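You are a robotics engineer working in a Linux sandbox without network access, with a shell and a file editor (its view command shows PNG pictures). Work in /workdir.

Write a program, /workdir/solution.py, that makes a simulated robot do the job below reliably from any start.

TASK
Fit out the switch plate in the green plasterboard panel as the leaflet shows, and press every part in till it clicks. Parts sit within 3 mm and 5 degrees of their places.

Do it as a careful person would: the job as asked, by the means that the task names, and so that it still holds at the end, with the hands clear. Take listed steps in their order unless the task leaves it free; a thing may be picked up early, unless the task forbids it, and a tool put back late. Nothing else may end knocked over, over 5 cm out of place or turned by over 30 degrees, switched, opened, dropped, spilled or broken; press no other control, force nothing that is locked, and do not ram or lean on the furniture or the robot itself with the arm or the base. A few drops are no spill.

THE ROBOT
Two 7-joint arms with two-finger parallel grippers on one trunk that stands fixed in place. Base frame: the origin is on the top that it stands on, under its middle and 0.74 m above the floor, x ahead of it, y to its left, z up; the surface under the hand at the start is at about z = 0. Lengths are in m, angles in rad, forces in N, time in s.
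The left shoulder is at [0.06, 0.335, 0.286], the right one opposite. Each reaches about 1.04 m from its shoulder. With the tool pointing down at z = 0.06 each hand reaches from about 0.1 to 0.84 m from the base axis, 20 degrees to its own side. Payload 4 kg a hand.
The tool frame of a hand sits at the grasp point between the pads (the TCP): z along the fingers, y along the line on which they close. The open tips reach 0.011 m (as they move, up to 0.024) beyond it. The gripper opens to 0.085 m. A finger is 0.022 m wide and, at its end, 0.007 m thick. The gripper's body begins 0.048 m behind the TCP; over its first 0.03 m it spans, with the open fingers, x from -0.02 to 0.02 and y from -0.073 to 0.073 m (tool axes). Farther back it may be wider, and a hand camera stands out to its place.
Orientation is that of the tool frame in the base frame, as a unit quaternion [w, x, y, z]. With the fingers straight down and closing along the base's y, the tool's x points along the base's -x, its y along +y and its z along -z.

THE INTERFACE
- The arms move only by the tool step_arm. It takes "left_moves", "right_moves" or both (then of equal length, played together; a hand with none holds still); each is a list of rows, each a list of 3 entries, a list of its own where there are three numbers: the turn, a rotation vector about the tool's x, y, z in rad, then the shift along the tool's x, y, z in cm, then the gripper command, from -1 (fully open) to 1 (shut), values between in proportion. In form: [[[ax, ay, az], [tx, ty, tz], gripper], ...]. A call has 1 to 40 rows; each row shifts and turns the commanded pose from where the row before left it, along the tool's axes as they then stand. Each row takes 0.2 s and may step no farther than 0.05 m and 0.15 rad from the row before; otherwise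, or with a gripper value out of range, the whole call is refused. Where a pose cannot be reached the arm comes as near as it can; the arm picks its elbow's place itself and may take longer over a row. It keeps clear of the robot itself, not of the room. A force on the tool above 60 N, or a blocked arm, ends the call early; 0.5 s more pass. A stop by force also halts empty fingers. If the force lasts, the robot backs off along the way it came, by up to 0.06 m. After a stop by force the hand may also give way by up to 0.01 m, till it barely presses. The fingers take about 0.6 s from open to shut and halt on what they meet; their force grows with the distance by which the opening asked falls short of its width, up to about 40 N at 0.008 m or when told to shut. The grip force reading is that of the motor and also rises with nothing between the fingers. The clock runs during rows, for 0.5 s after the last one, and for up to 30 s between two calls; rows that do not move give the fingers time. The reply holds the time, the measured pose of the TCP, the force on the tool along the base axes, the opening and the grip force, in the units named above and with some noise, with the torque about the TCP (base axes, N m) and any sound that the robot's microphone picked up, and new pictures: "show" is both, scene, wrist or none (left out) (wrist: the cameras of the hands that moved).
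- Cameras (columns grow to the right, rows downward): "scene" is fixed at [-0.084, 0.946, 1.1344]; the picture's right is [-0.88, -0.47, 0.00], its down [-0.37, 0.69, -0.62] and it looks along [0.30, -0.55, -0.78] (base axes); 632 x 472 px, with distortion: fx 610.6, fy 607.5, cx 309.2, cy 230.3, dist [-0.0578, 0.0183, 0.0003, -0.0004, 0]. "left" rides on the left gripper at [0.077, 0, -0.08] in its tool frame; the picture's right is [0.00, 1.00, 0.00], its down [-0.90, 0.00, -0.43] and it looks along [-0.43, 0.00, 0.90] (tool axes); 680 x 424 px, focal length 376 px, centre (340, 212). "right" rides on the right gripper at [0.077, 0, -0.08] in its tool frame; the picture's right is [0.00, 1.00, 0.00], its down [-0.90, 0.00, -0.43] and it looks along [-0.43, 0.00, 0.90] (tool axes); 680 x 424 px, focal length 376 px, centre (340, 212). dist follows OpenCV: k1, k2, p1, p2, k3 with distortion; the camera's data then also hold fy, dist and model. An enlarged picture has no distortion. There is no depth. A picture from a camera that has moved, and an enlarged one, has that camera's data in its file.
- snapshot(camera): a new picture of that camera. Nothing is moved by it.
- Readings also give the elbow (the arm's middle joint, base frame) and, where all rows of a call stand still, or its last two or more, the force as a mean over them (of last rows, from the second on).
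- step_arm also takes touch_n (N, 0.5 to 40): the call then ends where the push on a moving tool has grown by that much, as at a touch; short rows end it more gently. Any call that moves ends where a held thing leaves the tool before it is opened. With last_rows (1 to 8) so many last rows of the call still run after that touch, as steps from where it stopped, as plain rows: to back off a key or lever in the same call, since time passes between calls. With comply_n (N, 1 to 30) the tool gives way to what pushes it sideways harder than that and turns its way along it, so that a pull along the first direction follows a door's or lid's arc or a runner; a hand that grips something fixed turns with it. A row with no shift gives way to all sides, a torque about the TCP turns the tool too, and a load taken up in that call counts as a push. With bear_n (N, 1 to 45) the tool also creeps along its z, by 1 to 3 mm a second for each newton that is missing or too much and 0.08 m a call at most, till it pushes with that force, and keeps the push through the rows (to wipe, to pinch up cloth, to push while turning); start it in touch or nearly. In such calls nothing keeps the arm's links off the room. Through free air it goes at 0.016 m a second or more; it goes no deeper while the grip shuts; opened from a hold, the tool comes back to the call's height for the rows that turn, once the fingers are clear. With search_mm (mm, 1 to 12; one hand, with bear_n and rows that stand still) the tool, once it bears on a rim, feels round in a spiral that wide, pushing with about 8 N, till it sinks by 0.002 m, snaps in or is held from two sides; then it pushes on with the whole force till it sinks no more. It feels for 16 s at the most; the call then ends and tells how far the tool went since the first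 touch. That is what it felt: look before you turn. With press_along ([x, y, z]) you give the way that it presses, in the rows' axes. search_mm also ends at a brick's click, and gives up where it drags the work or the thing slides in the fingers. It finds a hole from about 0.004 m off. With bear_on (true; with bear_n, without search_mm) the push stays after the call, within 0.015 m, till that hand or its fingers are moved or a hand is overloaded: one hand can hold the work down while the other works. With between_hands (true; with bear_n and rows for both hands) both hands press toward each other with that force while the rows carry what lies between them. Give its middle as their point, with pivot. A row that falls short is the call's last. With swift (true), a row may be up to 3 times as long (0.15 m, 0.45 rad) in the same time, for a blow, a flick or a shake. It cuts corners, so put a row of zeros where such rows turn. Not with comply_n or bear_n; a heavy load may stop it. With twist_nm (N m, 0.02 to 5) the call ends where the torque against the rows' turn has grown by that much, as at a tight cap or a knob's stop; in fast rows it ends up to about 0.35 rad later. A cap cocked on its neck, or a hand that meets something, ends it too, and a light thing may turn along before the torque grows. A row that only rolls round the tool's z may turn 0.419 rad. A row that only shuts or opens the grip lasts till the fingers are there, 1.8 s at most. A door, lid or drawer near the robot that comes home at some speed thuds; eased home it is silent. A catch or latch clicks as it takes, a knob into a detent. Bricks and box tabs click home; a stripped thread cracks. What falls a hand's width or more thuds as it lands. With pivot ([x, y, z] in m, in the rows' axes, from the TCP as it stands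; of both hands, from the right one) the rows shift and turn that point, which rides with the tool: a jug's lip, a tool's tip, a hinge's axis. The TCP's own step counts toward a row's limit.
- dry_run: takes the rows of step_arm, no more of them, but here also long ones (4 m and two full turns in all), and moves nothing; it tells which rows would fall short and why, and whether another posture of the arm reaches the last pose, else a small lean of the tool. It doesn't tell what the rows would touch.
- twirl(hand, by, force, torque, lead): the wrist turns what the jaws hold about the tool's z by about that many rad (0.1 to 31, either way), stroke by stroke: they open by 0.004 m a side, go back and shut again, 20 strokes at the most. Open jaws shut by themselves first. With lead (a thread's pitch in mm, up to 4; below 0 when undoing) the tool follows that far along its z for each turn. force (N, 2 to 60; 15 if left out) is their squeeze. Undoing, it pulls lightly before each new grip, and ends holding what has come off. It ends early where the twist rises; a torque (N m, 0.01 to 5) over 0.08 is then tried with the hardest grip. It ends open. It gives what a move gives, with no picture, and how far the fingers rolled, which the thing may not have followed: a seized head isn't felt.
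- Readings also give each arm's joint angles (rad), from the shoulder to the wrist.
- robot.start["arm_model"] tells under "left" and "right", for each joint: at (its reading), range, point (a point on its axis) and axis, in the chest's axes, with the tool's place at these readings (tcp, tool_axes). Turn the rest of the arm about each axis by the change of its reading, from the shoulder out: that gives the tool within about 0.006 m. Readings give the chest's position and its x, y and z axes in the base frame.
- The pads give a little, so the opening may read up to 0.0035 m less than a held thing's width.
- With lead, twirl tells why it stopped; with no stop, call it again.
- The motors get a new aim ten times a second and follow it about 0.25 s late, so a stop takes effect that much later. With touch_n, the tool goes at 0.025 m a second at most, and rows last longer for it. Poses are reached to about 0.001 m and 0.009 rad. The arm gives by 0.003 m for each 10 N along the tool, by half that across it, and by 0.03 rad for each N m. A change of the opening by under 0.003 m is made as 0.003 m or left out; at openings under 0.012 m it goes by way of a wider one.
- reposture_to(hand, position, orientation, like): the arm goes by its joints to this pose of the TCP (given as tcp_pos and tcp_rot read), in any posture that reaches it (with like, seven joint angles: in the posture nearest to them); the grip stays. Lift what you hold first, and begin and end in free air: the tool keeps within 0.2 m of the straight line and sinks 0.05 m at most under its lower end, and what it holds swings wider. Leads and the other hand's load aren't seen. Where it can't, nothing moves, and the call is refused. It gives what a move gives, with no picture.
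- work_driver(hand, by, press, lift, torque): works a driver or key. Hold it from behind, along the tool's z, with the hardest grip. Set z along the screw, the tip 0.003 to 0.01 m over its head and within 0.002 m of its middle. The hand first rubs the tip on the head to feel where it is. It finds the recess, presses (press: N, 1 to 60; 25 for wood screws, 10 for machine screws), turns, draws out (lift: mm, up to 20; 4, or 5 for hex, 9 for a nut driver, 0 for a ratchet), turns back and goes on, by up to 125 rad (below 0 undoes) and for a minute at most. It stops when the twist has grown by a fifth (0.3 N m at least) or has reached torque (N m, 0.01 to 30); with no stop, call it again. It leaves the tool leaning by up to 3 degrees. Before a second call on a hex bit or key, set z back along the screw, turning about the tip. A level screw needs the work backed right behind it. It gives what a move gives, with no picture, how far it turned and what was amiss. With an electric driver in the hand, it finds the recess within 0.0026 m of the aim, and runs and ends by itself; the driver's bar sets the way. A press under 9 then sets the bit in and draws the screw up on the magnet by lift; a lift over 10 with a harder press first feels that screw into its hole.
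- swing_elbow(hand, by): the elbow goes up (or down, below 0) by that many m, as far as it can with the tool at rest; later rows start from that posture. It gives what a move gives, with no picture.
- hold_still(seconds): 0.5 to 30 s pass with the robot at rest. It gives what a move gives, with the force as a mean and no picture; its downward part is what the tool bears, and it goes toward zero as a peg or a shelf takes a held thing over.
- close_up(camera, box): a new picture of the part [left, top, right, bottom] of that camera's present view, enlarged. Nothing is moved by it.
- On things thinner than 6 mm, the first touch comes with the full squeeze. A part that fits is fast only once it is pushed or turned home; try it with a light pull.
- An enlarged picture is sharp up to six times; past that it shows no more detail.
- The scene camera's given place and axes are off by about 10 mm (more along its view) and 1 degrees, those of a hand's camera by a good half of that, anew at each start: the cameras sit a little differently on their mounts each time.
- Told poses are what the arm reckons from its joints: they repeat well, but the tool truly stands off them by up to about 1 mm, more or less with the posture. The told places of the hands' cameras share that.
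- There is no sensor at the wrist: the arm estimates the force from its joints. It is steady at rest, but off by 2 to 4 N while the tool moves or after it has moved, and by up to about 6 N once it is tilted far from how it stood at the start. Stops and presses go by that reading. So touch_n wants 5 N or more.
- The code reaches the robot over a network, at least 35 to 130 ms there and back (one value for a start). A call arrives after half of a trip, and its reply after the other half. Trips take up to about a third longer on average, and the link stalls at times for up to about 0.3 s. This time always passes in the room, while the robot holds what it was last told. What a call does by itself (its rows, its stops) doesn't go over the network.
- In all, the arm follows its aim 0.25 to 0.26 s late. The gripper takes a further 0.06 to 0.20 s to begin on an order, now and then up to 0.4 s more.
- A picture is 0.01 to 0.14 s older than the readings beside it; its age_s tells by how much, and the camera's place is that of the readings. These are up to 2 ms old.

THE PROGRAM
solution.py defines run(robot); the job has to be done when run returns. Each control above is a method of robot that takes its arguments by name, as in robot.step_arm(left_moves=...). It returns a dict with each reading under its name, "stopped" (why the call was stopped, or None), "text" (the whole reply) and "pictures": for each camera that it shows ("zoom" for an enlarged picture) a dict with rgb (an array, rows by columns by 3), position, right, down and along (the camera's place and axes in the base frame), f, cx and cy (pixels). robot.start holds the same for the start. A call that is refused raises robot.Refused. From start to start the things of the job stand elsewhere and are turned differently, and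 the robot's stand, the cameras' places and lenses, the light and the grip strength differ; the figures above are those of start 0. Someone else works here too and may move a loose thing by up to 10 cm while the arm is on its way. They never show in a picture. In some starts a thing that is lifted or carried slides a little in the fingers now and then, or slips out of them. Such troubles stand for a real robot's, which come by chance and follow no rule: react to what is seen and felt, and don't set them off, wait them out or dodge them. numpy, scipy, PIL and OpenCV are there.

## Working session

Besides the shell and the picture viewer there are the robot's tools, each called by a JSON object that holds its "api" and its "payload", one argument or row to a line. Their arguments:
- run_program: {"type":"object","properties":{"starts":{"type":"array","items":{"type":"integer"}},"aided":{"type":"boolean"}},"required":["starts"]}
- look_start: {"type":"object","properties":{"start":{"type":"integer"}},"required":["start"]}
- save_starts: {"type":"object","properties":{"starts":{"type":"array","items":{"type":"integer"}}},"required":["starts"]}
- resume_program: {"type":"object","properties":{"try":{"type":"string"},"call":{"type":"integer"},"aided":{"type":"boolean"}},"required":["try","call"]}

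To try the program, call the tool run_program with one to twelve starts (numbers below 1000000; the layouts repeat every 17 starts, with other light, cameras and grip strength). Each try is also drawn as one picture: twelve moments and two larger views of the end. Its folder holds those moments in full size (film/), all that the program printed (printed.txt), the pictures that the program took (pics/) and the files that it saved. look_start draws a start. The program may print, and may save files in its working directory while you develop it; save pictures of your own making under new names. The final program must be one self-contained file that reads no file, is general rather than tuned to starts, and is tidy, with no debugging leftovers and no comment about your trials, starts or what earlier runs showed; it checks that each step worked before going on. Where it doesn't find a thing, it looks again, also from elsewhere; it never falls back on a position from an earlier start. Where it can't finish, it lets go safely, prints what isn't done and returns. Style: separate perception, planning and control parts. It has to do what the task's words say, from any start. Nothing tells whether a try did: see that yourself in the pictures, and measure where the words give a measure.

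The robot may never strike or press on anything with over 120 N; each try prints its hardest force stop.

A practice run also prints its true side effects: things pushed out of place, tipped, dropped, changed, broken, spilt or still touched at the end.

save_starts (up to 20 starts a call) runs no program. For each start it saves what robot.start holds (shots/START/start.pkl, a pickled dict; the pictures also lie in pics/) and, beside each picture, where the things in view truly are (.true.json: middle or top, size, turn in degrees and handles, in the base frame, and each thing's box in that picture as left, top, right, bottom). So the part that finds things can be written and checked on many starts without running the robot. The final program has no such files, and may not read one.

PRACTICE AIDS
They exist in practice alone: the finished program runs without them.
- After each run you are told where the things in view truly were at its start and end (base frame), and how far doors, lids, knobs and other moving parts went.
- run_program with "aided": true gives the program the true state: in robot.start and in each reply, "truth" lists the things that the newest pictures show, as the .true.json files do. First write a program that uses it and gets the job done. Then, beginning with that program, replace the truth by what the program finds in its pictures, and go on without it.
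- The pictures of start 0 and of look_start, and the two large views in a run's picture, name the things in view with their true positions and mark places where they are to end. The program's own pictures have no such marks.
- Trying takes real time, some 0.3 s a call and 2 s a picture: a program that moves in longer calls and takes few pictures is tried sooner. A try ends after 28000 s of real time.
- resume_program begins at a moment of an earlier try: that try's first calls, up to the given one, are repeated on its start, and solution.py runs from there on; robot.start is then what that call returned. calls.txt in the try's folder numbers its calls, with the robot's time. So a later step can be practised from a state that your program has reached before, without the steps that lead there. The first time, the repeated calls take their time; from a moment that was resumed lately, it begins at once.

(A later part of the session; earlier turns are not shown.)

```bash
cd /workdir && cat src/e_control.py src/f_job.py src/dev.py
```

```text
# ======================================================================================
# Control: one arm
# ======================================================================================


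class Setback(Exception):
    """A step did not go as planned; the caller looks again and retries."""


class Slipped(Setback):
    """The held part has left the fingers."""


class Arm:
    """Moves one hand and takes its pictures. It keeps track of the pose that it has commanded."""

    def __init__(self, robot, name):
        self.robot, self.name = robot, name
        self.side = 1 if name == "left" else -1
        self.reply = robot.start
        self.aim = self.measured()
        self.width = FULL_OPENING if self.opening() > 0.08 else self.opening()
        self.eye = Eye()
        self.calibrated = False
        self.held = None        # the part in the fingers, with its pose in the tool frame
        self.sounds = []

    def read(self, key):
        return np.array(self.reply[f"{self.name}_{key}"])

    def measured(self):
        return pose(Rotation.from_quat(np.roll(self.read("tcp_rot"), -1)).as_matrix(), self.read("tcp_pos"))

    def opening(self):
        return float(self.read("opening"))

    def body(self):
        return hand_boxes(*sorted((self.opening(), self.opening() if self.held else self.width))) + (self.held.boxes() if self.held else Boxes())

    def _note(self, reply):
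        self.reply = reply
        if reply.get("heard"):
            self.sounds.append(str(reply["heard"]))

    def _rows(self, path):
        steps = inv(np.concatenate([[self.aim], path[:-1]])) @ path
        grip = float(np.clip(1 - 2 * self.width / FULL_OPENING, -1, 1))
        return [[rotvec(T[:3, :3]).tolist(), (100 * T[:3, 3]).tolist(), grip] for T in steps]

    def follow(self, path, **options):
        """Play a path. Returns why the call was stopped, or None."""
        for k in range(0, len(path), 40):
            piece = path[k:k + 40]
            self._note(self.robot.step_arm(**{f"{self.name}_moves": self._rows(piece)}, **options))
            stopped, measured = self.reply["stopped"], self.measured()
            distance, angle = apart(measured, piece[-1])
            if stopped or "bear_n" in options or distance > 2.5 * MM or angle > 0.03:
                self.aim = measured
            else:
                error = inv(piece[-1]) @ measured
                self.aim = nudge(piece[-1], 0.25 * np.r_[rotvec(error[:3, :3]), error[:3, 3]])
            if stopped and "left the tool" in stopped:
                raise Slipped("the part left the fingers")
            if stopped:
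                return stopped
        return None

    def run_path(self, path):
        """Play a path through free air and make sure that the hand got to its end."""
        stopped = self.follow(np.concatenate([path, path[-1:]]))
        distance, angle = apart(self.measured(), path[-1])
        if stopped or distance > 4 * MM or angle > 0.04:
            raise Setback(f"the {self.name} hand did not arrive ({stopped or 'it fell short'})")

    def line(self, *goals, step=0.04):
        self.run_path(np.concatenate([line_path(A, B, step) for A, B in zip([self.aim, *goals], goals)]))

    def set_width(self, width):
        self.width = min(width, FULL_OPENING)
        self.follow(np.array([self.aim]))

    def _in_reach(self, path):
        rows = self._rows(path)
        return len(rows) > 40 or "fall short" not in self.robot.dry_run(**{f"{self.name}_moves": rows})["text"]

    def _posture_drift(self):
        return np.abs(self.read("joint angles") - posture(self.side, self.aim))[:6].max()

    def reposture(self, T):
        """Go to a pose by the joints, into the posture with the elbow up."""
        orientation = np.roll(Rotation.from_matrix(T[:3, :3]).as_quat(), 1)
        try:
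            self._note(self.robot.reposture_to(hand=self.name, position=T[:3, 3].tolist(), orientation=orientation.tolist(),
                                               like=posture(self.side, T).tolist()))
        except self.robot.Refused as refusal:
            raise Setback(f"the {self.name} arm cannot change its posture: {refusal}") from None
        self.aim = self.measured()
        if self.reply["stopped"] and "left the tool" in self.reply["stopped"]:
            raise Slipped("the part left the fingers")

    def travel(self, goal, obstacles):
        """Go to a pose over the obstacles, with whatever the hand carries."""
        path = plan_path(self.side, self.aim, self.read("joint angles")[6], goal, self.body(), obstacles)
        if path is None or not self._in_reach(path):
            log("  reposture", self.name, path is None, self.read("joint angles"))
            self.line(raised(self.aim, max(0.24 - self.aim[2, 3], 0)))
            self.reposture(shift(0.40, 0.25 * self.side, 0.28) @ FINGERS_DOWN)
            path = plan_path(self.side, self.aim, self.read("joint angles")[6], goal, self.body(), obstacles)
            if path is None:
                raise Setback(f"no path for the {self.name} hand")
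        self.run_path(path)

    def picture(self, point=None, size=None):
        """A view from the hand's camera; with a point, enlarged to show that size around it."""
        if size is None:
            picture = self.robot.snapshot(camera=self.name)["pictures"][self.name]
        else:
            x, y, depth = apply(inv(nudge(self.aim @ CAMERA_MOUNT, self.eye.mount_error)), point)
            centre = np.array(PICTURE_SIZE) / 2
            half = centre * np.clip(FOCAL_LENGTH * size / depth / PICTURE_SIZE[1], 1 / 6, 0.995)
            middle = np.clip(centre + FOCAL_LENGTH * np.array([x, y]) / depth, half, 2 * centre - half)
            box = [int(v) for v in (*(middle - half), *(middle + half))]
            picture = self.robot.close_up(camera=self.name, box=box)["pictures"]["zoom"]
        return keep(View(picture, self.opening(), self.eye), picture, self)


# ======================================================================================
# Control: looking round
# ======================================================================================

SURVEY_POINTS = ((0.27, 0.20), (0.52, 0.20), (0.54, 0.44), (0.27, 0.44))
CALIBRATION_VIEWS = ((-2.4, 0.45, 0.30), (-1.4, 0.1, 0.26), (-0.4, 0.45, 0.34), (0.5, 0.1, 0.26), (1.5, 0.45, 0.30),
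                     (2.2, 0.1, 0.28))      # heading from the arm's own, lean and distance


class Workcell:
    """Both arms, and the scene as their cameras have shown it."""

    def __init__(self, robot):
        self.arms = {1: Arm(robot, "left"), -1: Arm(robot, "right")}
        self.scene = Scene()

    def use(self, side):
        """The arm of that side, once the other is out of its way."""
        other = self.arms[-side]
        park = shift(0.30, -0.58 * side, 0.27) @ turn("z", -0.8 * side) @ FINGERS_DOWN
        if apart(other.aim, park)[0] > 0.02:
            other.travel(park, self.scene.obstacles())
            other.reposture(park)
        return self.arms[side]

    def look_at(self, arm, point, distance, size=None, earlier=(), slant=0.0):
        """A view of a point, from another direction than the earlier views."""
        obstacles = self.scene.obstacles()
        for further in (0.0, 0.05, 0.10):
            T = plan_view(arm, point, distance + further, obstacles, [view.origin for view in earlier], slant)
            if T is not None:
                arm.travel(T, obstacles)
                return arm.picture(point, size)
        raise Setback(f"the {arm.name} camera cannot be brought over {np.round(point, 2)}")

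    def look_round(self, arm, point, distance, size=None, count=2, slant=0.4):
        views = []
        for _ in range(count):
            views.append(self.look_at(arm, point, distance, size, views, slant))
        return views

    def search_panel(self, arm, slack=ON_TABLE):
        """Look for the panel from above, from one place after another."""
        known = [] if self.scene.panel is None else [self.scene.panel[:2, 3]]
        self.scene.panel = None
        for x, y in known + [(0.35, 0.0), (0.35, 0.15), (0.35, -0.15), (0.25, 0.0), (0.48, 0.0)]:
            view = self.look_at(arm, np.array([x, y, PANEL_TOP]), 0.36)
            if not known:
                arm.eye.cast = colour_cast([view])
            if (T := find_panel([view], slack)) is not None:
                self.scene.panel = shift(*T[:2, 3], PANEL_TOP) @ turn("z", yaw_of(T))
                return
        raise Setback("the panel is not to be seen")

    def calibrate_camera(self, arm):
        """Find how the arm's camera sits on its mount, from views round the panel."""
        slack = (0.03, 0.03, 0.1, 0.05, 0.05, 0.05)
        self.search_panel(arm, slack)
        middle, views, panels = self.scene.panel[:3, 3], [], []
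        ahead = np.arctan2(*(middle - shoulder_of(arm.side))[1::-1])
        for heading, lean, distance in CALIBRATION_VIEWS:
            T = aimed(turn("z", ahead + heading * arm.side) @ FINGERS_DOWN @ turn("y", lean), middle, distance)
            if reach_margin(arm.side, T) > 0.1 and clearance(arm.body(), T[None], self.scene.obstacles())[0] > 0.015:
                arm.travel(T, self.scene.obstacles())
                view = arm.picture()
                if (panel := find_panel([view], slack)) is not None:
                    views.append(view)
                    panels.append(panel)
        if len(views) < 4:
            raise Setback(f"too few views of the panel for the {arm.name} camera")
        self.scene.panel, misfits = calibrate(arm.eye, views, panels)
        log("calibrated", arm.name, arm.eye.mount_error, np.round(misfits, 1), show(self.scene.panel))
        if misfits.max() > 8:
            arm.eye.mount_error = np.zeros(6)
            raise Setback("the panel moved while it was being measured")
        arm.calibrated = True

    def survey(self):
        """Find the panel, the furniture and all loose parts afresh."""
        scene, views = self.scene, {}
        for side in (-1, 1):
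            arm = self.use(side)
            if not arm.calibrated:
                self.calibrate_camera(arm)
            TAG[0] = "survey"
            views[side] = [self.look_at(arm, np.array([x, y * side, 0.0]), 0.38) for x, y in SURVEY_POINTS]
            arm.eye.cast = colour_cast(views[side])
        self.search_panel(self.arms[1])
        every, hiders = views[1] + views[-1], solids_at(scene.plate(), scene.panel)
        scene.leaflet = find_leaflet(every, hiders)
        scene.boards = [find_board(views[side], side, hiders) for side in views]
        hiders += [*SHAPES["leaflet"].boxes.at(scene.leaflet).corners(), *ROBOT_FEET.corners()]
        charts = {colours: overhead(every, colours, BOARD_TOP, hiders) for colours in (PALE, *PART_COLOURS.values())}
        wanted = [kind for kind, _ in STEPS[scene.steps_done:]]
        scene.loose, taken = [], np.zeros(MAP_SIZE, np.uint8)
        for kind in FRAMES:
            if kind in wanted:
                score, T = find_frame(kind, every, np.where(taken, 0, charts[PALE]))
                log("frame", kind, score, show(T))
                if score > 0.4:
                    scene.loose.append(Part(kind, T))
                    taken |= cv2.dilate(footprint(SHAPES[kind], T, MAP_SIZE, MAP_LOW), np.ones((5, 5)))
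        spots = [(colours, point) for colours, chart in charts.items() for point in find_spots(chart, taken > 0)]
        scene.unknown = [point for _, point in spots]
        for colours, point in sorted(spots, key=lambda spot: (spot[1][1] < 0, spot[1][0])):
            self.identify_spot(point, [kind for kind in SMALL_PARTS if kind in wanted and colours_of(kind) == colours])

    def identify_spot(self, point, kinds):
        """Look closely at an unknown thing and, if it is one of the kinds, add it to the loose parts."""
        scene = self.scene
        if not kinds:
            return
        TAG[0] = "spot"
        views = self.look_round(self.use(1 if point[1] > 0 else -1), point, 0.24, 0.12)
        plate = scene.plate().boxes.at(scene.panel)
        unknown = [*plate.corners(), *SHAPES["leaflet"].boxes.at(scene.leaflet).corners()]
        unknown += [corners for part in scene.loose if colours_of(part.kind) == colours_of(kinds[0])
                    for corners in solids_at(part.shape, part.pose)]
        found = identify(kinds, point, views, unknown, plate)
        support = edge_support(SHAPES[found[0][1]], found[0][2], views, plate) if found else 0
        log("spot", point, views[0].number, support, found and (round(found[0][0]), found[0][1], show(found[0][2])))
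        if support > 0.5:
            scene.loose.append(Part(*found[0][1:]))
            scene.unknown = [other for other in scene.unknown if other is not point]


# ======================================================================================
# Control: picking, placing and pressing
# ======================================================================================

PRESS_OPENINGS = {"socket": 38 * MM, "aerial module": 16 * MM, "data module": 20 * MM, "dimmer": 14 * MM,
                  "round-hole cover": 16 * MM, "square-hole cover": 20 * MM, "dimmer cover": 16 * MM}


class Fitter:
    """Takes the parts one by one to their seats."""

    def __init__(self, cell):
        self.cell, self.scene = cell, cell.scene

    def measure(self, arm, part):
        """Measure a loose part anew with the camera of the arm that is to take it."""
        TAG[0] = "measure"
        frame = part.kind in FRAMES
        views = self.cell.look_round(arm, part.middle(), 0.30 if frame else 0.22, None if frame else 0.09)
        hiders = self.scene.things(part) + SHAPES["panel"].boxes.at(self.scene.panel)
        guesses = [part.pose @ turn("x", roll) for roll in ((0, -0.1, 0.1) if frame else (0,))]
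        poses = [fit(part.shape, guess, views, widths, hiders=hiders) for guess in guesses for widths in (COARSE + FINE, FINE)]
        T = max(poses, key=lambda T: edge_support(part.shape, T, views, hiders))
        support = edge_support(part.shape, T, views, hiders)
        log("measured", part.kind, views[0].number, support, show(T), apart(T, part.pose))
        if support < 0.45:
            raise Setback(f"the {part.kind} is no longer where it was")
        part.pose = T

    def pick(self, arm, part, plan):
        """Grip the part and lift it clear. Returns its pose in the tool frame."""
        grasp, tool = plan.grasp, plan.source @ plan.grasp.poses
        arm.width = float(grasp.openings)
        arm.travel(tool @ shift(z=-0.04), self.scene.obstacles())
        TAG[0] = "hover"
        view = arm.picture(part.middle(), 2.6 * min(part.shape.radius, 0.06))
        hiders = self.scene.things(part)
        seen = fit(part.shape, plan.source, [view], FINE, (0.01, 0.01, 0.01, MM, MM, 0.3 * MM), hiders)
        support = edge_support(part.shape, seen, [view], hiders)
        log("hover", view.number, support, (seen - plan.source)[:3, 3] / MM, "lean", np.degrees(lean_of(tool)), "w", grasp.widths, grasp.rooms)
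        if support < 0.4:
            raise Setback(f"the {part.kind} is no longer where it was")
        if arm.follow(line_path(arm.aim, tool, 0.01), touch_n=9):
            raise Setback(f"the fingers met something beside the {part.kind}")
        log("  at grasp", (inv(tool) @ arm.measured())[:3, 3] / MM)
        arm.set_width(0.0)
        log("  gripped", arm.opening(), arm.read("ft_force"))
        if abs(arm.opening() - grasp.widths + 0.5 * MM) > 2.5 * MM:
            raise Setback(f"the fingers did not close on the {part.kind}")
        held = inv(grasp.poses)
        self.scene.loose.remove(part)
        arm.held = Part(part.kind, held)
        arm.line(raised(arm.aim, 0.02), step=0.01)

    def measure_held(self, arm):
        """Find how the part lies between the fingers."""
        held = arm.held
        TAG[0] = "held"
        view = arm.picture(apply(arm.aim @ held.pose, held.shape.middle), 2.4 * held.shape.radius)
        guess = view.tool @ held.pose
        poses = [fit(held.shape, guess, [view], widths, (0.1, 0.1, 0.1, 0.003, 0.003, 0.003)) for widths in (COARSE + FINE, FINE)]
        T = max(poses, key=lambda T: evidence(held.shape, T, [view]))
        support = edge_support(held.shape, T, [view])
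        change = inv(view.tool) @ T @ inv(held.pose)
        log("held", view.number, support, "turn", np.round(np.degrees(rotvec(change[:3, :3])), 1),
            "shift", np.round((inv(view.tool) @ T - held.pose)[:3, 3] / MM, 2))
        held.pose = inv(view.tool) @ T

    def set_down(self, arm, plan):
        held = arm.held
        arm.travel(raised(plan.goal, 0.015) @ inv(held.pose), self.scene.obstacles())
        self.measure_held(arm)
        tool = plan.goal @ inv(held.pose)
        arm.line(raised(tool, 0.006))
        stopped = arm.follow(line_path(arm.aim, raised(tool, -0.004), MM), touch_n=5)
        log("  set down", stopped and stopped[:40], (arm.measured() - tool)[:3, 3] / MM, arm.read("ft_force"))
        self.let_go(arm, float(plan.grasp.openings))
        part = Part(held.kind, plan.goal)
        self.scene.loose.append(part)
        return part

    def let_go(self, arm, opening):
        arm.follow(np.array([arm.aim] * 4), bear_n=1.5)
        arm.held = None
        arm.set_width(opening)
        arm.line(arm.aim @ shift(z=-0.035), step=0.015)

    def measure_plate(self, arm, view=None):
        TAG[0] = "plate"
        view, plate = arm.picture(), self.scene.plate()
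        hiders = arm.held.boxes().at(view.tool) if arm.held else Boxes()
        T = fit(plate, self.scene.panel, [view], COARSE + FINE, (1e-4, 1e-4, 1.0, 0.05, 0.05, 0.001), hiders)
        support = edge_support(plate, T, [view], hiders)
        log("plate", view.number, support, np.round((inv(self.scene.panel) @ T)[:3, 3] / MM, 2), np.degrees(wrap(yaw_of(T) - yaw_of(self.scene.panel))))
        if support < 0.4:
            raise Setback("the panel is no longer where it was")
        self.scene.panel = T

    def insert(self, arm, plan):
        scene, held = self.scene, arm.held
        spin = inv(scene.seat()) @ plan.goal
        heights = np.arange(0.004, 0.08, 0.002)
        gaps = clearance(held.shape.boxes, raised(plan.goal, heights), scene.obstacles())
        hover = heights[np.argmax(gaps > 6 * MM)]
        arm.travel(raised(plan.goal, hover + 0.012) @ inv(held.pose), scene.obstacles())
        self.measure_held(arm)
        arm.line(raised(plan.goal, hover) @ inv(held.pose))
        self.measure_plate(arm)
        arm.line(raised(scene.seat() @ spin, hover) @ inv(held.pose))
        self.measure_held(arm)
        self.measure_plate(arm)
        tool = scene.seat() @ spin @ inv(held.pose)
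        arm.line(raised(tool, hover))
        where = lambda: (np.round((inv(scene.seat()) @ arm.measured() @ held.pose)[:3, 3] / MM, 2), np.round(arm.read("ft_force"), 1), arm.sounds)
        arm.sounds = []
        log("  above", *where())
        arm.follow(np.concatenate([line_path(arm.aim, raised(tool, 0.008), 0.005), line_path(raised(tool, 0.008), raised(tool, -0.002), MM)]), touch_n=6)
        log("  touch", *where())
        for force in (8,) if held.kind in SUNK_MODULES else (10, 25, 42):
            arm.follow(np.array([arm.aim] * 8), bear_n=force)
            log("  bear", force, *where())
        arm.follow(np.array([arm.aim] * 8), bear_n=1.5)
        log("  eased", *where())
        self.let_go(arm, float(plan.grasp.widths + 6 * MM))
        self.press(arm, spin)

    def press(self, arm, spin):
        scene = self.scene
        kind = STEPS[scene.steps_done][0]
        shape, opening = SHAPES[kind], PRESS_OPENINGS.get(kind, 0.0)
        heights = np.arange(-0.001, 0.04, 0.0001)
        tools = scene.seat() @ spin @ shift(z=heights + tip_reach(opening)) @ FINGERS_DOWN
        tool = tools[np.argmax(clearance(finger_boxes(opening), tools, shape.boxes.at(scene.seat() @ spin)) > 0)]
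        tool = min((tool, tool @ turn("z", np.pi)), key=lambda T: apart(T, arm.aim)[1])
        arm.width = opening
        arm.line(raised(tool, 0.035))
        TAG[0] = "placed"
        arm.picture(scene.seat()[:3, 3], 0.09)
        where = lambda: (np.round((arm.measured() - tool)[2, 3] / MM, 2), np.round(arm.read("ft_force"), 1), arm.sounds)
        arm.sounds = []
        arm.follow(np.concatenate([line_path(arm.aim, raised(tool, 0.008), 0.005), line_path(raised(tool, 0.008), raised(tool, -0.004), MM)]), touch_n=6)
        log("  press touch", *where())
        for force in (4, 15, 28, 42, 4):
            arm.follow(np.array([arm.aim] * 8), bear_n=force)
            log("  press", force, *where())
        arm.follow(line_path(arm.aim, raised(tool, 0.03), 0.01))

    def check(self, arm):
        scene = self.scene
        kind = STEPS[scene.steps_done][0]
        TAG[0] = "check"
        arm.width = FULL_OPENING
        views = self.cell.look_round(arm, scene.seat()[:3, 3], 0.26 if kind in FRAMES else 0.2, None if kind in FRAMES else 0.11)
        panel = fit(scene.plate(), scene.panel, views, FINE, LEVEL, SHAPES[kind].boxes.at(scene.seat()))
        seat, hiders = panel @ shift(*STEPS[scene.steps_done][1]), scene.plate().boxes.at(panel)
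        T = fit(SHAPES[kind], seat, views, COARSE[2:] + FINE, hiders=hiders)
        log("CHECK", kind, views[0].number, edge_support(SHAPES[kind], T, views, hiders), show(inv(seat) @ T))

    def fit_next(self):
        scene = self.scene
        kind = STEPS[scene.steps_done][0]
        log("==== STEP", scene.steps_done, kind, self.cell.arms[1].reply["time_s"])
        parts = [part for part in scene.loose if part.kind == kind]
        if not parts:
            raise Setback(f"the {kind} is not to be seen")
        part = min(parts, key=lambda part: tilt_of(part.pose))
        for _ in range(6):
            plan, seats = plan_next_move(scene, part)
            if plan is None:
                raise Setback(f"no way to take the {kind}")
            arm = self.cell.use(plan.side)
            self.measure(arm, part)
            plan, seats = plan_next_move(scene, part)
            if plan is None:
                raise Setback(f"no way to take the {kind}")
            arm = self.cell.use(plan.side)
            log("plan", arm.name, "seats" if seats else "moves", plan.cost, show(plan.goal))
            self.pick(arm, part, plan)
            if seats:
                self.insert(arm, plan)
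                self.check(arm)
                scene.steps_done += 1
                return
            laid = part.times_laid + (tilt_of(plan.goal) > 1)
            part = self.set_down(arm, plan)
            part.times_laid = laid


def run(robot):
    cell = Workcell(robot)
    fitter = Fitter(cell)
    surveyed = False
    for _ in range(5):
        try:
            cell.survey()
            while cell.scene.steps_done < len(STEPS):
                fitter.fit_next()
            break
        except Setback as setback:
            log("SETBACK", setback, [(a.reply["time_s"], a.sounds, a.opening(), show(a.aim)) for a in cell.arms.values()])
            for arm in cell.arms.values():
                if arm.held and not isinstance(setback, Slipped):
                    return
                arm.held = None
                if arm.aim[2, 3] < 0.2:
                    TAG[0] = "setback"
                    arm.picture()
                    arm.set_width(min(arm.opening() + 0.008, FULL_OPENING))
                    arm.follow(line_path(arm.aim, raised(arm.aim, 0.06)))
                    arm.width = FULL_OPENING
    log("END", cell.scene.steps_done)


import pickle, time, os
_N = [0]
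def log(*a):
    print(*[np.round(x, 4).tolist() if isinstance(x, np.ndarray) else round(float(x), 4) if isinstance(x, (float, np.floating)) else x for x in a], file=open('log.txt','a'))
def keep(view, picture, arm):
    _N[0] += 1
    d = {k: v for k, v in picture.items() if k != 'rgb'}
    d.update(aim=arm.aim, hand=arm.name, opening=arm.opening(), mount_error=arm.eye.mount_error, cast=arm.eye.cast, tag=TAG[0],
             reading={k: v for k, v in arm.reply.items() if k not in ('pictures', 'text', 'arm_model', 'truth')},
             png=cv2.imencode('.png', picture['rgb'][:, :, ::-1])[1].tobytes())
    view.number = _N[0]
    pickle.dump(d, open(f'p{_N[0]:03d}.pkl', 'wb'))
    return view
TAG = ['']
def show(T):
    return f'p{np.round(T[:3,3]/MM,1)} yaw {np.degrees(yaw_of(T)):.1f} z{np.round(np.degrees(T[:2,2]),1)}{T[2,2]:+.2f}'
_es = edge_support
def edge_support(shape, T, views, hiders=Boxes(), **k):
    for v in views:
        if hasattr(v, 'number') and not v.outline_only:
            im = np.clip(v.image[:, :, ::-1], 0, 255).astype(np.uint8).copy(); m = Matches(shape, T, v, 0.5, hiders)
            if m.count:
                for u, w in zip(m.pixels, m.weight): cv2.circle(im, tuple(int(x) for x in u * 16), 16, (0, 255, 0) if w > 0.3 else (255, 0, 255), -1, cv2.LINE_AA, 4)
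            cv2.imwrite(f'o{v.number:03d}.jpg', im)
    return _es(shape, T, views, hiders, **k)
```

```bash
cd /workdir && cat src/c1_edges.py src/c2_colours.py
```

```text
# ======================================================================================
# Perception: fitting the edges of a shape to pictures
# ======================================================================================

PICTURE_SIZE, FOCAL_LENGTH = (680, 424), 375.7
COARSE = (2.0, 2.0, 1.5, 1.0, 1.0)          # search widths of successive fitting rounds, mm
FINE = (1.0, 0.7, 0.5, 0.4, 0.3, 0.3)
FREE = (1.0, 1.0, 1.0, 0.05, 0.05, 0.05)    # how far a fit may turn and shift from its guess
LEVEL = (1e-4, 1e-4, 1.0, 0.05, 0.05, 0.05)
ON_TABLE = (1e-4, 1e-4, 1.0, 0.05, 0.05, 1e-5)


class Eye:
    """What has been learnt about one hand camera: the error of its mount and its colour cast."""

    def __init__(self):
        self.mount_error = np.zeros(6)
        self.cast = np.zeros(2)


class View:
    """One picture with the pose of its camera."""

    def __init__(self, picture, opening, eye):
        self.image = cv2.GaussianBlur(picture["rgb"].astype(np.float32), (0, 0), 0.7)
        axes = Rotation.from_matrix(np.c_[picture["right"], picture["down"], picture["along"]]).as_matrix()
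        self.told = pose(axes, picture["position"])
        self.tool = self.told @ inv(CAMERA_MOUNT)
        self.focal, self.centre = picture["f"], np.array([picture["cx"], picture["cy"]]) - 0.5
        self.eye, self.labels, self.outline_only = eye, None, False
        self.fingers = finger_boxes(opening, grow=1.0).at(self.tool)
        self.update()

    def update(self):
        self.camera = nudge(self.told, self.eye.mount_error)
        self.origin, self._to_camera = self.camera[:3, 3], inv(self.camera)

    def depth(self, points):
        return apply(self._to_camera, points)[..., 2]

    def project(self, points):
        local = apply(self._to_camera, points)
        return local[..., :2] / np.maximum(local[..., 2:], 1e-3) * self.focal + self.centre

    def shows(self, pixels, border=4):
        return ((pixels >= border) & (pixels < np.array(self.image.shape[1::-1]) - border)).all(-1)

    def on_level(self, pixels, height):
        """Where the lines of sight through the pixels meet a level plane."""
        local = (np.asarray(pixels, float) - self.centre) / self.focal
        rays = np.concatenate([local, np.ones_like(local[..., :1])], -1) @ self.camera[:3, :3].T
        return self.origin + rays * (height - self.origin[2]) / np.minimum(rays[..., 2:], -0.05)


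def first_hit(normals, offsets, points, eye):
    """Whether the line from each point to the eye passes through a convex solid."""
    slope = (eye - points) @ normals.swapaxes(-1, -2)
    slope = np.where(np.abs(slope) < 1e-12, 1e-12, slope)
    crossing = (offsets - points @ normals.swapaxes(-1, -2)) / slope
    enters = np.maximum(np.where(slope < 0, crossing, -np.inf).max(-1), 0)
    return enters < np.minimum(np.where(slope > 0, crossing, np.inf).min(-1), 1)


def behind(boxes, points, eye):
    """Which of the points the boxes hide from the eye."""
    back = inv(boxes.poses)
    faces = np.vstack([np.eye(3), -np.eye(3)])
    offsets = np.tile(boxes.halves, 2)[:, None]
    return first_hit(faces, offsets, apply(back, points), apply(back, eye)[:, None]).any(0)


class Matches:
    """The visible edge points of a shape at a pose, each paired with the nearest edge in a picture."""

    def __init__(self, shape, T, view, width, hiders=Boxes()):
        self.view = view
        self._select(shape, T, hiders + view.fingers)
        self.count = len(self.index)
        self.weight = self.offset = np.zeros(self.count)
        if self.count:
            self._search(T, shape.tangents[self.index], width * MM)

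    def _select(self, shape, T, hiders):
        eye = apply(inv(T), self.view.origin)
        sight = unit(eye - shape.points)
        front1, front2 = dot(shape.face1, sight) > 0, dot(shape.face2, sight) > 0
        outline = front1 != front2
        ridge = unit(shape.face1 + shape.face2)
        outward = unit(np.cross(shape.tangents, sight))
        outward *= np.sign(dot(outward, ridge) + 1e-9)[:, None]
        rounding = np.where(outline[:, None], outward, ridge) - shape.face1 - shape.face2
        points = shape.points + shape.fillets[:, None] * rounding
        index = np.flatnonzero((front1 | front2) & (outline | ~(shape.limbs | self.view.outline_only)))
        index = index[self.view.shows(self.view.project(apply(T, points[index])))]
        radius, top = shape.well
        exits = shape.points + sight * (top - shape.points[:, 2:]) / np.maximum(sight[:, 2:], 1e-3)
        in_well = np.maximum(np.hypot(*exits.T[:2]), np.hypot(*shape.points.T[:2])) < radius
        for normals, offsets, _ in shape.solids:
            index = index[in_well[index] | ~first_hit(normals, offsets, shape.points[index] + 0.2 * MM * ridge[index], eye)]
        index = index[~behind(hiders, apply(T, points[index] + 0.3 * MM * ridge[index]), self.view.origin)]
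        self.index, self.points, self.outline, self.tags = index, points[index], outline[index], shape.tags[index]

    def _search(self, T, tangents, width):
        view, world = self.view, apply(T, self.points)
        self.pixels = view.project(world)
        along = unit(view.project(world + 1e-4 * tangents @ T[:3, :3].T) - self.pixels)
        self.normals = np.c_[-along[:, 1], along[:, 0]]
        self.scale = view.depth(world) / view.focal
        self.sigma = np.maximum(width / self.scale, 0.8)
        reach = min(int(np.ceil(3 * np.median(self.sigma))) + 2, 120)
        line = self.pixels[:, None] + np.arange(-reach, reach + 1)[:, None] * self.normals[:, None]
        a, b, c = (cv2.remap(view.image, (line + k * along[:, None]).astype(np.float32), None, cv2.INTER_LINEAR,
                             borderMode=cv2.BORDER_REPLICATE) for k in (-1.5, 0, 1.5))
        profile = (a + b + c) / 3
        across = np.linalg.norm(profile[:, 2:] - profile[:, :-2], axis=2) / 2
        askew = np.linalg.norm(a - c, axis=2)[:, 2:-2] / 3
        before, here, after = across[:, :-2], across[:, 1:-1], across[:, 2:]
        peak = (here > before) & (here >= after)
        offsets = np.arange(2 - reach, reach - 1) + peak * 0.5 * (before - after) / np.minimum(before - 2 * here + after, -1e-6)
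        weights = peak * here ** 2 / (here ** 2 + 25 + askew ** 2) * np.exp(-0.5 * (offsets / self.sigma[:, None]) ** 2)
        best = (np.arange(self.count), weights.argmax(1))
        self.offset, self.weight = offsets[best], weights[best]

    def pull(self):
        """How each offset, in units of its sigma, changes as its point moves in the camera's axes."""
        lever = -dot(self.normals, (self.pixels - self.view.centre) / self.view.focal)
        return np.c_[self.normals, lever] / (self.scale * self.sigma)[:, None]

    def pose_slopes(self, T):
        pull = self.pull() @ self.view.camera[:3, :3].T @ T[:3, :3]
        return np.c_[np.cross(self.points, pull), pull]

    def camera_slopes(self, T):
        pull = self.pull()
        return -np.c_[np.cross(apply(inv(self.view.camera) @ T, self.points), pull), pull]


def fit(shape, guess, views, widths, slack=FREE, hiders=Boxes()):
    """The pose near the guess at which the shape's edges lie on those of the pictures."""
    T, stiffness = guess, 1 / np.square(slack)
    for width in widths:
        moved = inv(guess) @ T
        normal, right = np.diag(stiffness), -stiffness * np.r_[rotvec(moved[:3, :3]), moved[:3, 3]]
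        for view in views:
            matches = Matches(shape, T, view, width, hiders)
            if matches.count:
                slopes = matches.pose_slopes(T)
                weighted = slopes.T * matches.weight / 4
                normal += weighted @ slopes
                right += weighted @ (matches.offset / matches.sigma)
        T = nudge(T, np.linalg.solve(normal, right))
    return T


def edge_support(shape, T, views, hiders=Boxes(), width=0.5, tag=None):
    """The share, 0 to 1, of the shape's visible edges (or of those with a tag) that the pictures bear out."""
    found = [Matches(shape, T, view, width, hiders) for view in views]
    weights = np.concatenate([m.weight if tag is None else m.weight[m.tags == tag] for m in found])
    return weights.sum() / (len(weights) + 3)


def calibrate(eye, views, panels):
    """Find the error of a camera's mount from views of the panel, given a rough panel pose in each."""
    shape = SHAPES["panel"]
    seen = [inv(view.camera) @ T for view, T in zip(views, panels)]
    start = shift(*panels[0][:2, 3], PANEL_TOP) @ turn("z", yaw_of(panels[0]))

    def panel_at(x):
        return start @ shift(x[6], x[7], 0) @ turn("z", x[8])

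    x = np.zeros(9)
    for width in (1.5, 1.0, 0.7, 0.7):
        pairs = []
        for k, view in enumerate(views):
            T = fit(shape, view.camera @ seen[k], [view], (width,))
            seen[k] = inv(view.camera) @ T
            matches = Matches(shape, T, view, width)
            slopes = matches.camera_slopes(T)
            spread = np.linalg.inv((slopes.T * matches.weight) @ slopes + np.eye(6))
            pairs.append(np.linalg.cholesky(np.linalg.inv(4 * spread + np.diag([0.0015] * 3 + [0.0004] * 3) ** 2)).T)

        def misfit(x):
            rows = []
            for view, local, weight in zip(views, seen, pairs):
                error = inv(nudge(view.told, x[:6])) @ panel_at(x) @ inv(local)
                rows.append(weight @ np.r_[rotvec(error[:3, :3]), error[:3, 3]])
            return np.concatenate(rows + [x[:6] / ([0.02] * 3 + [0.02] * 3)])

        x = least_squares(misfit, x, loss="soft_l1", f_scale=2.0, x_scale=1e-3).x
        eye.mount_error = x[:6]
        for view in views:
            view.update()
    return panel_at(x), np.linalg.norm(misfit(x)[:-6].reshape(-1, 6), axis=1)


# ======================================================================================
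# Perception: colours and footprints
# ======================================================================================

# Colours as log(R / G), log(B / G), which light and shade leave unchanged.
COLOURS = {"green": (-0.06, -0.175), "wood": (0.18, -0.33), "table": (0.24, -0.22), "grey": (0.01, -0.06),
           "red": (0.90, -0.17), "blue": (-0.50, 0.45), "orange": (0.57, -0.95)}
MAP_LOW, MAP_SIZE, CELL = np.array([-0.04, -0.70]), (400, 700), 2 * MM


def chroma(rgb):
    return np.log(rgb[..., [0, 2]] + 2) - np.log(rgb[..., 1:2] + 2)


def colour_cast(views):
    """The colour cast that best explains panel, boards and table in the views."""
    step, bins = 0.005, 240
    pixels = np.concatenate([chroma(view.image[::3, ::3]).reshape(-1, 2) for view in views])
    counts = np.histogram2d(*pixels.T, bins, [(-step * bins / 2, step * bins / 2)] * 2)[0]
    counts = np.log(cv2.GaussianBlur(counts, (0, 0), 2) + 1)
    casts = np.c_[tuple(grid(*[np.arange(-0.13, 0.13, step)] * 2))]
    score = sum(counts[tuple(np.int32((casts + COLOURS[name]) / step + bins / 2).T)] for name in ("green", "wood", "table"))
    return casts[score.argmax()]


def colour_mask(view, *names):
    """The pixels whose nearest known colour is one of those named."""
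    if view.labels is None:
        tint = cv2.GaussianBlur(chroma(view.image), (0, 0), 1.0) - view.eye.cast
        tint[(view.image[..., 0] > 245) & (tint[..., 1] < -0.28)] = COLOURS["orange"]     # its highlights are clipped
        view.labels = np.linalg.norm(tint[:, :, None] - np.array(list(COLOURS.values())), axis=3).argmin(2)
    return np.isin(view.labels, [list(COLOURS).index(name) for name in names])


def silhouette(view, *colours):
    """A copy of the view that shows nothing but the outline of what has these colours."""
    plain = copy.copy(view)
    mask = cv2.morphologyEx(np.float32(colour_mask(view, *colours)), cv2.MORPH_OPEN, np.ones((3, 3)))
    plain.image, plain.outline_only = np.dstack([cv2.GaussianBlur(100 * mask, (0, 0), 1)] * 3), True
    return plain


def outline_mask(view, bodies, grow=0):
    """The pixels covered by convex bodies, each given by its corners, and grow pixels round them."""
    mask = np.zeros(view.image.shape[:2], np.uint8)
    for corners in bodies:
        corners = corners[view.depth(corners) > 0.01]
        if len(corners) > 2:
            cv2.fillConvexPoly(mask, cv2.convexHull(np.int32(view.project(corners) * 8)), 1, shift=3)
    return cv2.dilate(mask, np.ones((2 * grow + 1,) * 2)) > 0


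def solids_at(shape, T):
    return [apply(T, corners) for _, _, corners in shape.solids]


def cell_points(cells, height):
    cells = np.asarray(cells, float)
    return np.concatenate([MAP_LOW + cells * CELL, np.full_like(cells[..., :1], height)], -1)


def overhead(views, colours, height, hiders=()):
    """A map of a level plane: the share of the views that show the colours at each cell; nan if none sees it."""
    cells = np.moveaxis(np.indices(MAP_SIZE), 0, -1)
    points = cell_points(cells.reshape(-1, 2), height)
    votes, voters = np.zeros(len(points)), np.zeros(len(points))
    for view in views:
        pixels = view.project(points)
        inside = np.flatnonzero(view.shows(pixels))
        columns, rows = np.int32(pixels[inside] + 0.5).T
        free = ~outline_mask(view, [*view.fingers.corners(), *hiders], 2)[rows, columns]
        votes[inside] += free & colour_mask(view, *colours)[rows, columns]
        voters[inside] += free
    return (votes / np.where(voters > 0, voters, np.nan)).reshape(cells.shape[:2])


def footprint(shape, T, size, origin):
    """The map cells that a shape covers at a pose; origin is the place of the first cell."""
    mask = np.zeros(size, np.uint8)
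    for corners in solids_at(shape, T):
        cv2.fillConvexPoly(mask, cv2.convexHull(np.int32((corners[:, 1::-1] - origin[::-1]) / CELL * 8)), 1, shift=3)
    return mask


def match_footprint(chart, shape, height, yaws=np.arange(0, np.pi, np.pi / 60)):
    """The level pose at which the shape's footprint, with an empty ring round it, fits a map best."""
    half = int(shape.radius / CELL) + 8
    evidence = np.float32(np.nan_to_num(2 * chart - 1))
    found = []
    for yaw in yaws:
        inside = footprint(shape, turn("z", yaw), (2 * half + 1,) * 2, np.full(2, -half * CELL))
        ring = cv2.dilate(inside, np.ones((11, 11))) - inside
        template = np.float32(inside / inside.sum() - 0.5 * ring / ring.sum())
        score = cv2.filter2D(evidence, -1, template, borderType=cv2.BORDER_CONSTANT)
        found.append((score.max(), yaw, np.unravel_index(score.argmax(), score.shape)))
    _, yaw, cell = max(found)
    return shift(*cell_points(cell, height)) @ turn("z", yaw)
```

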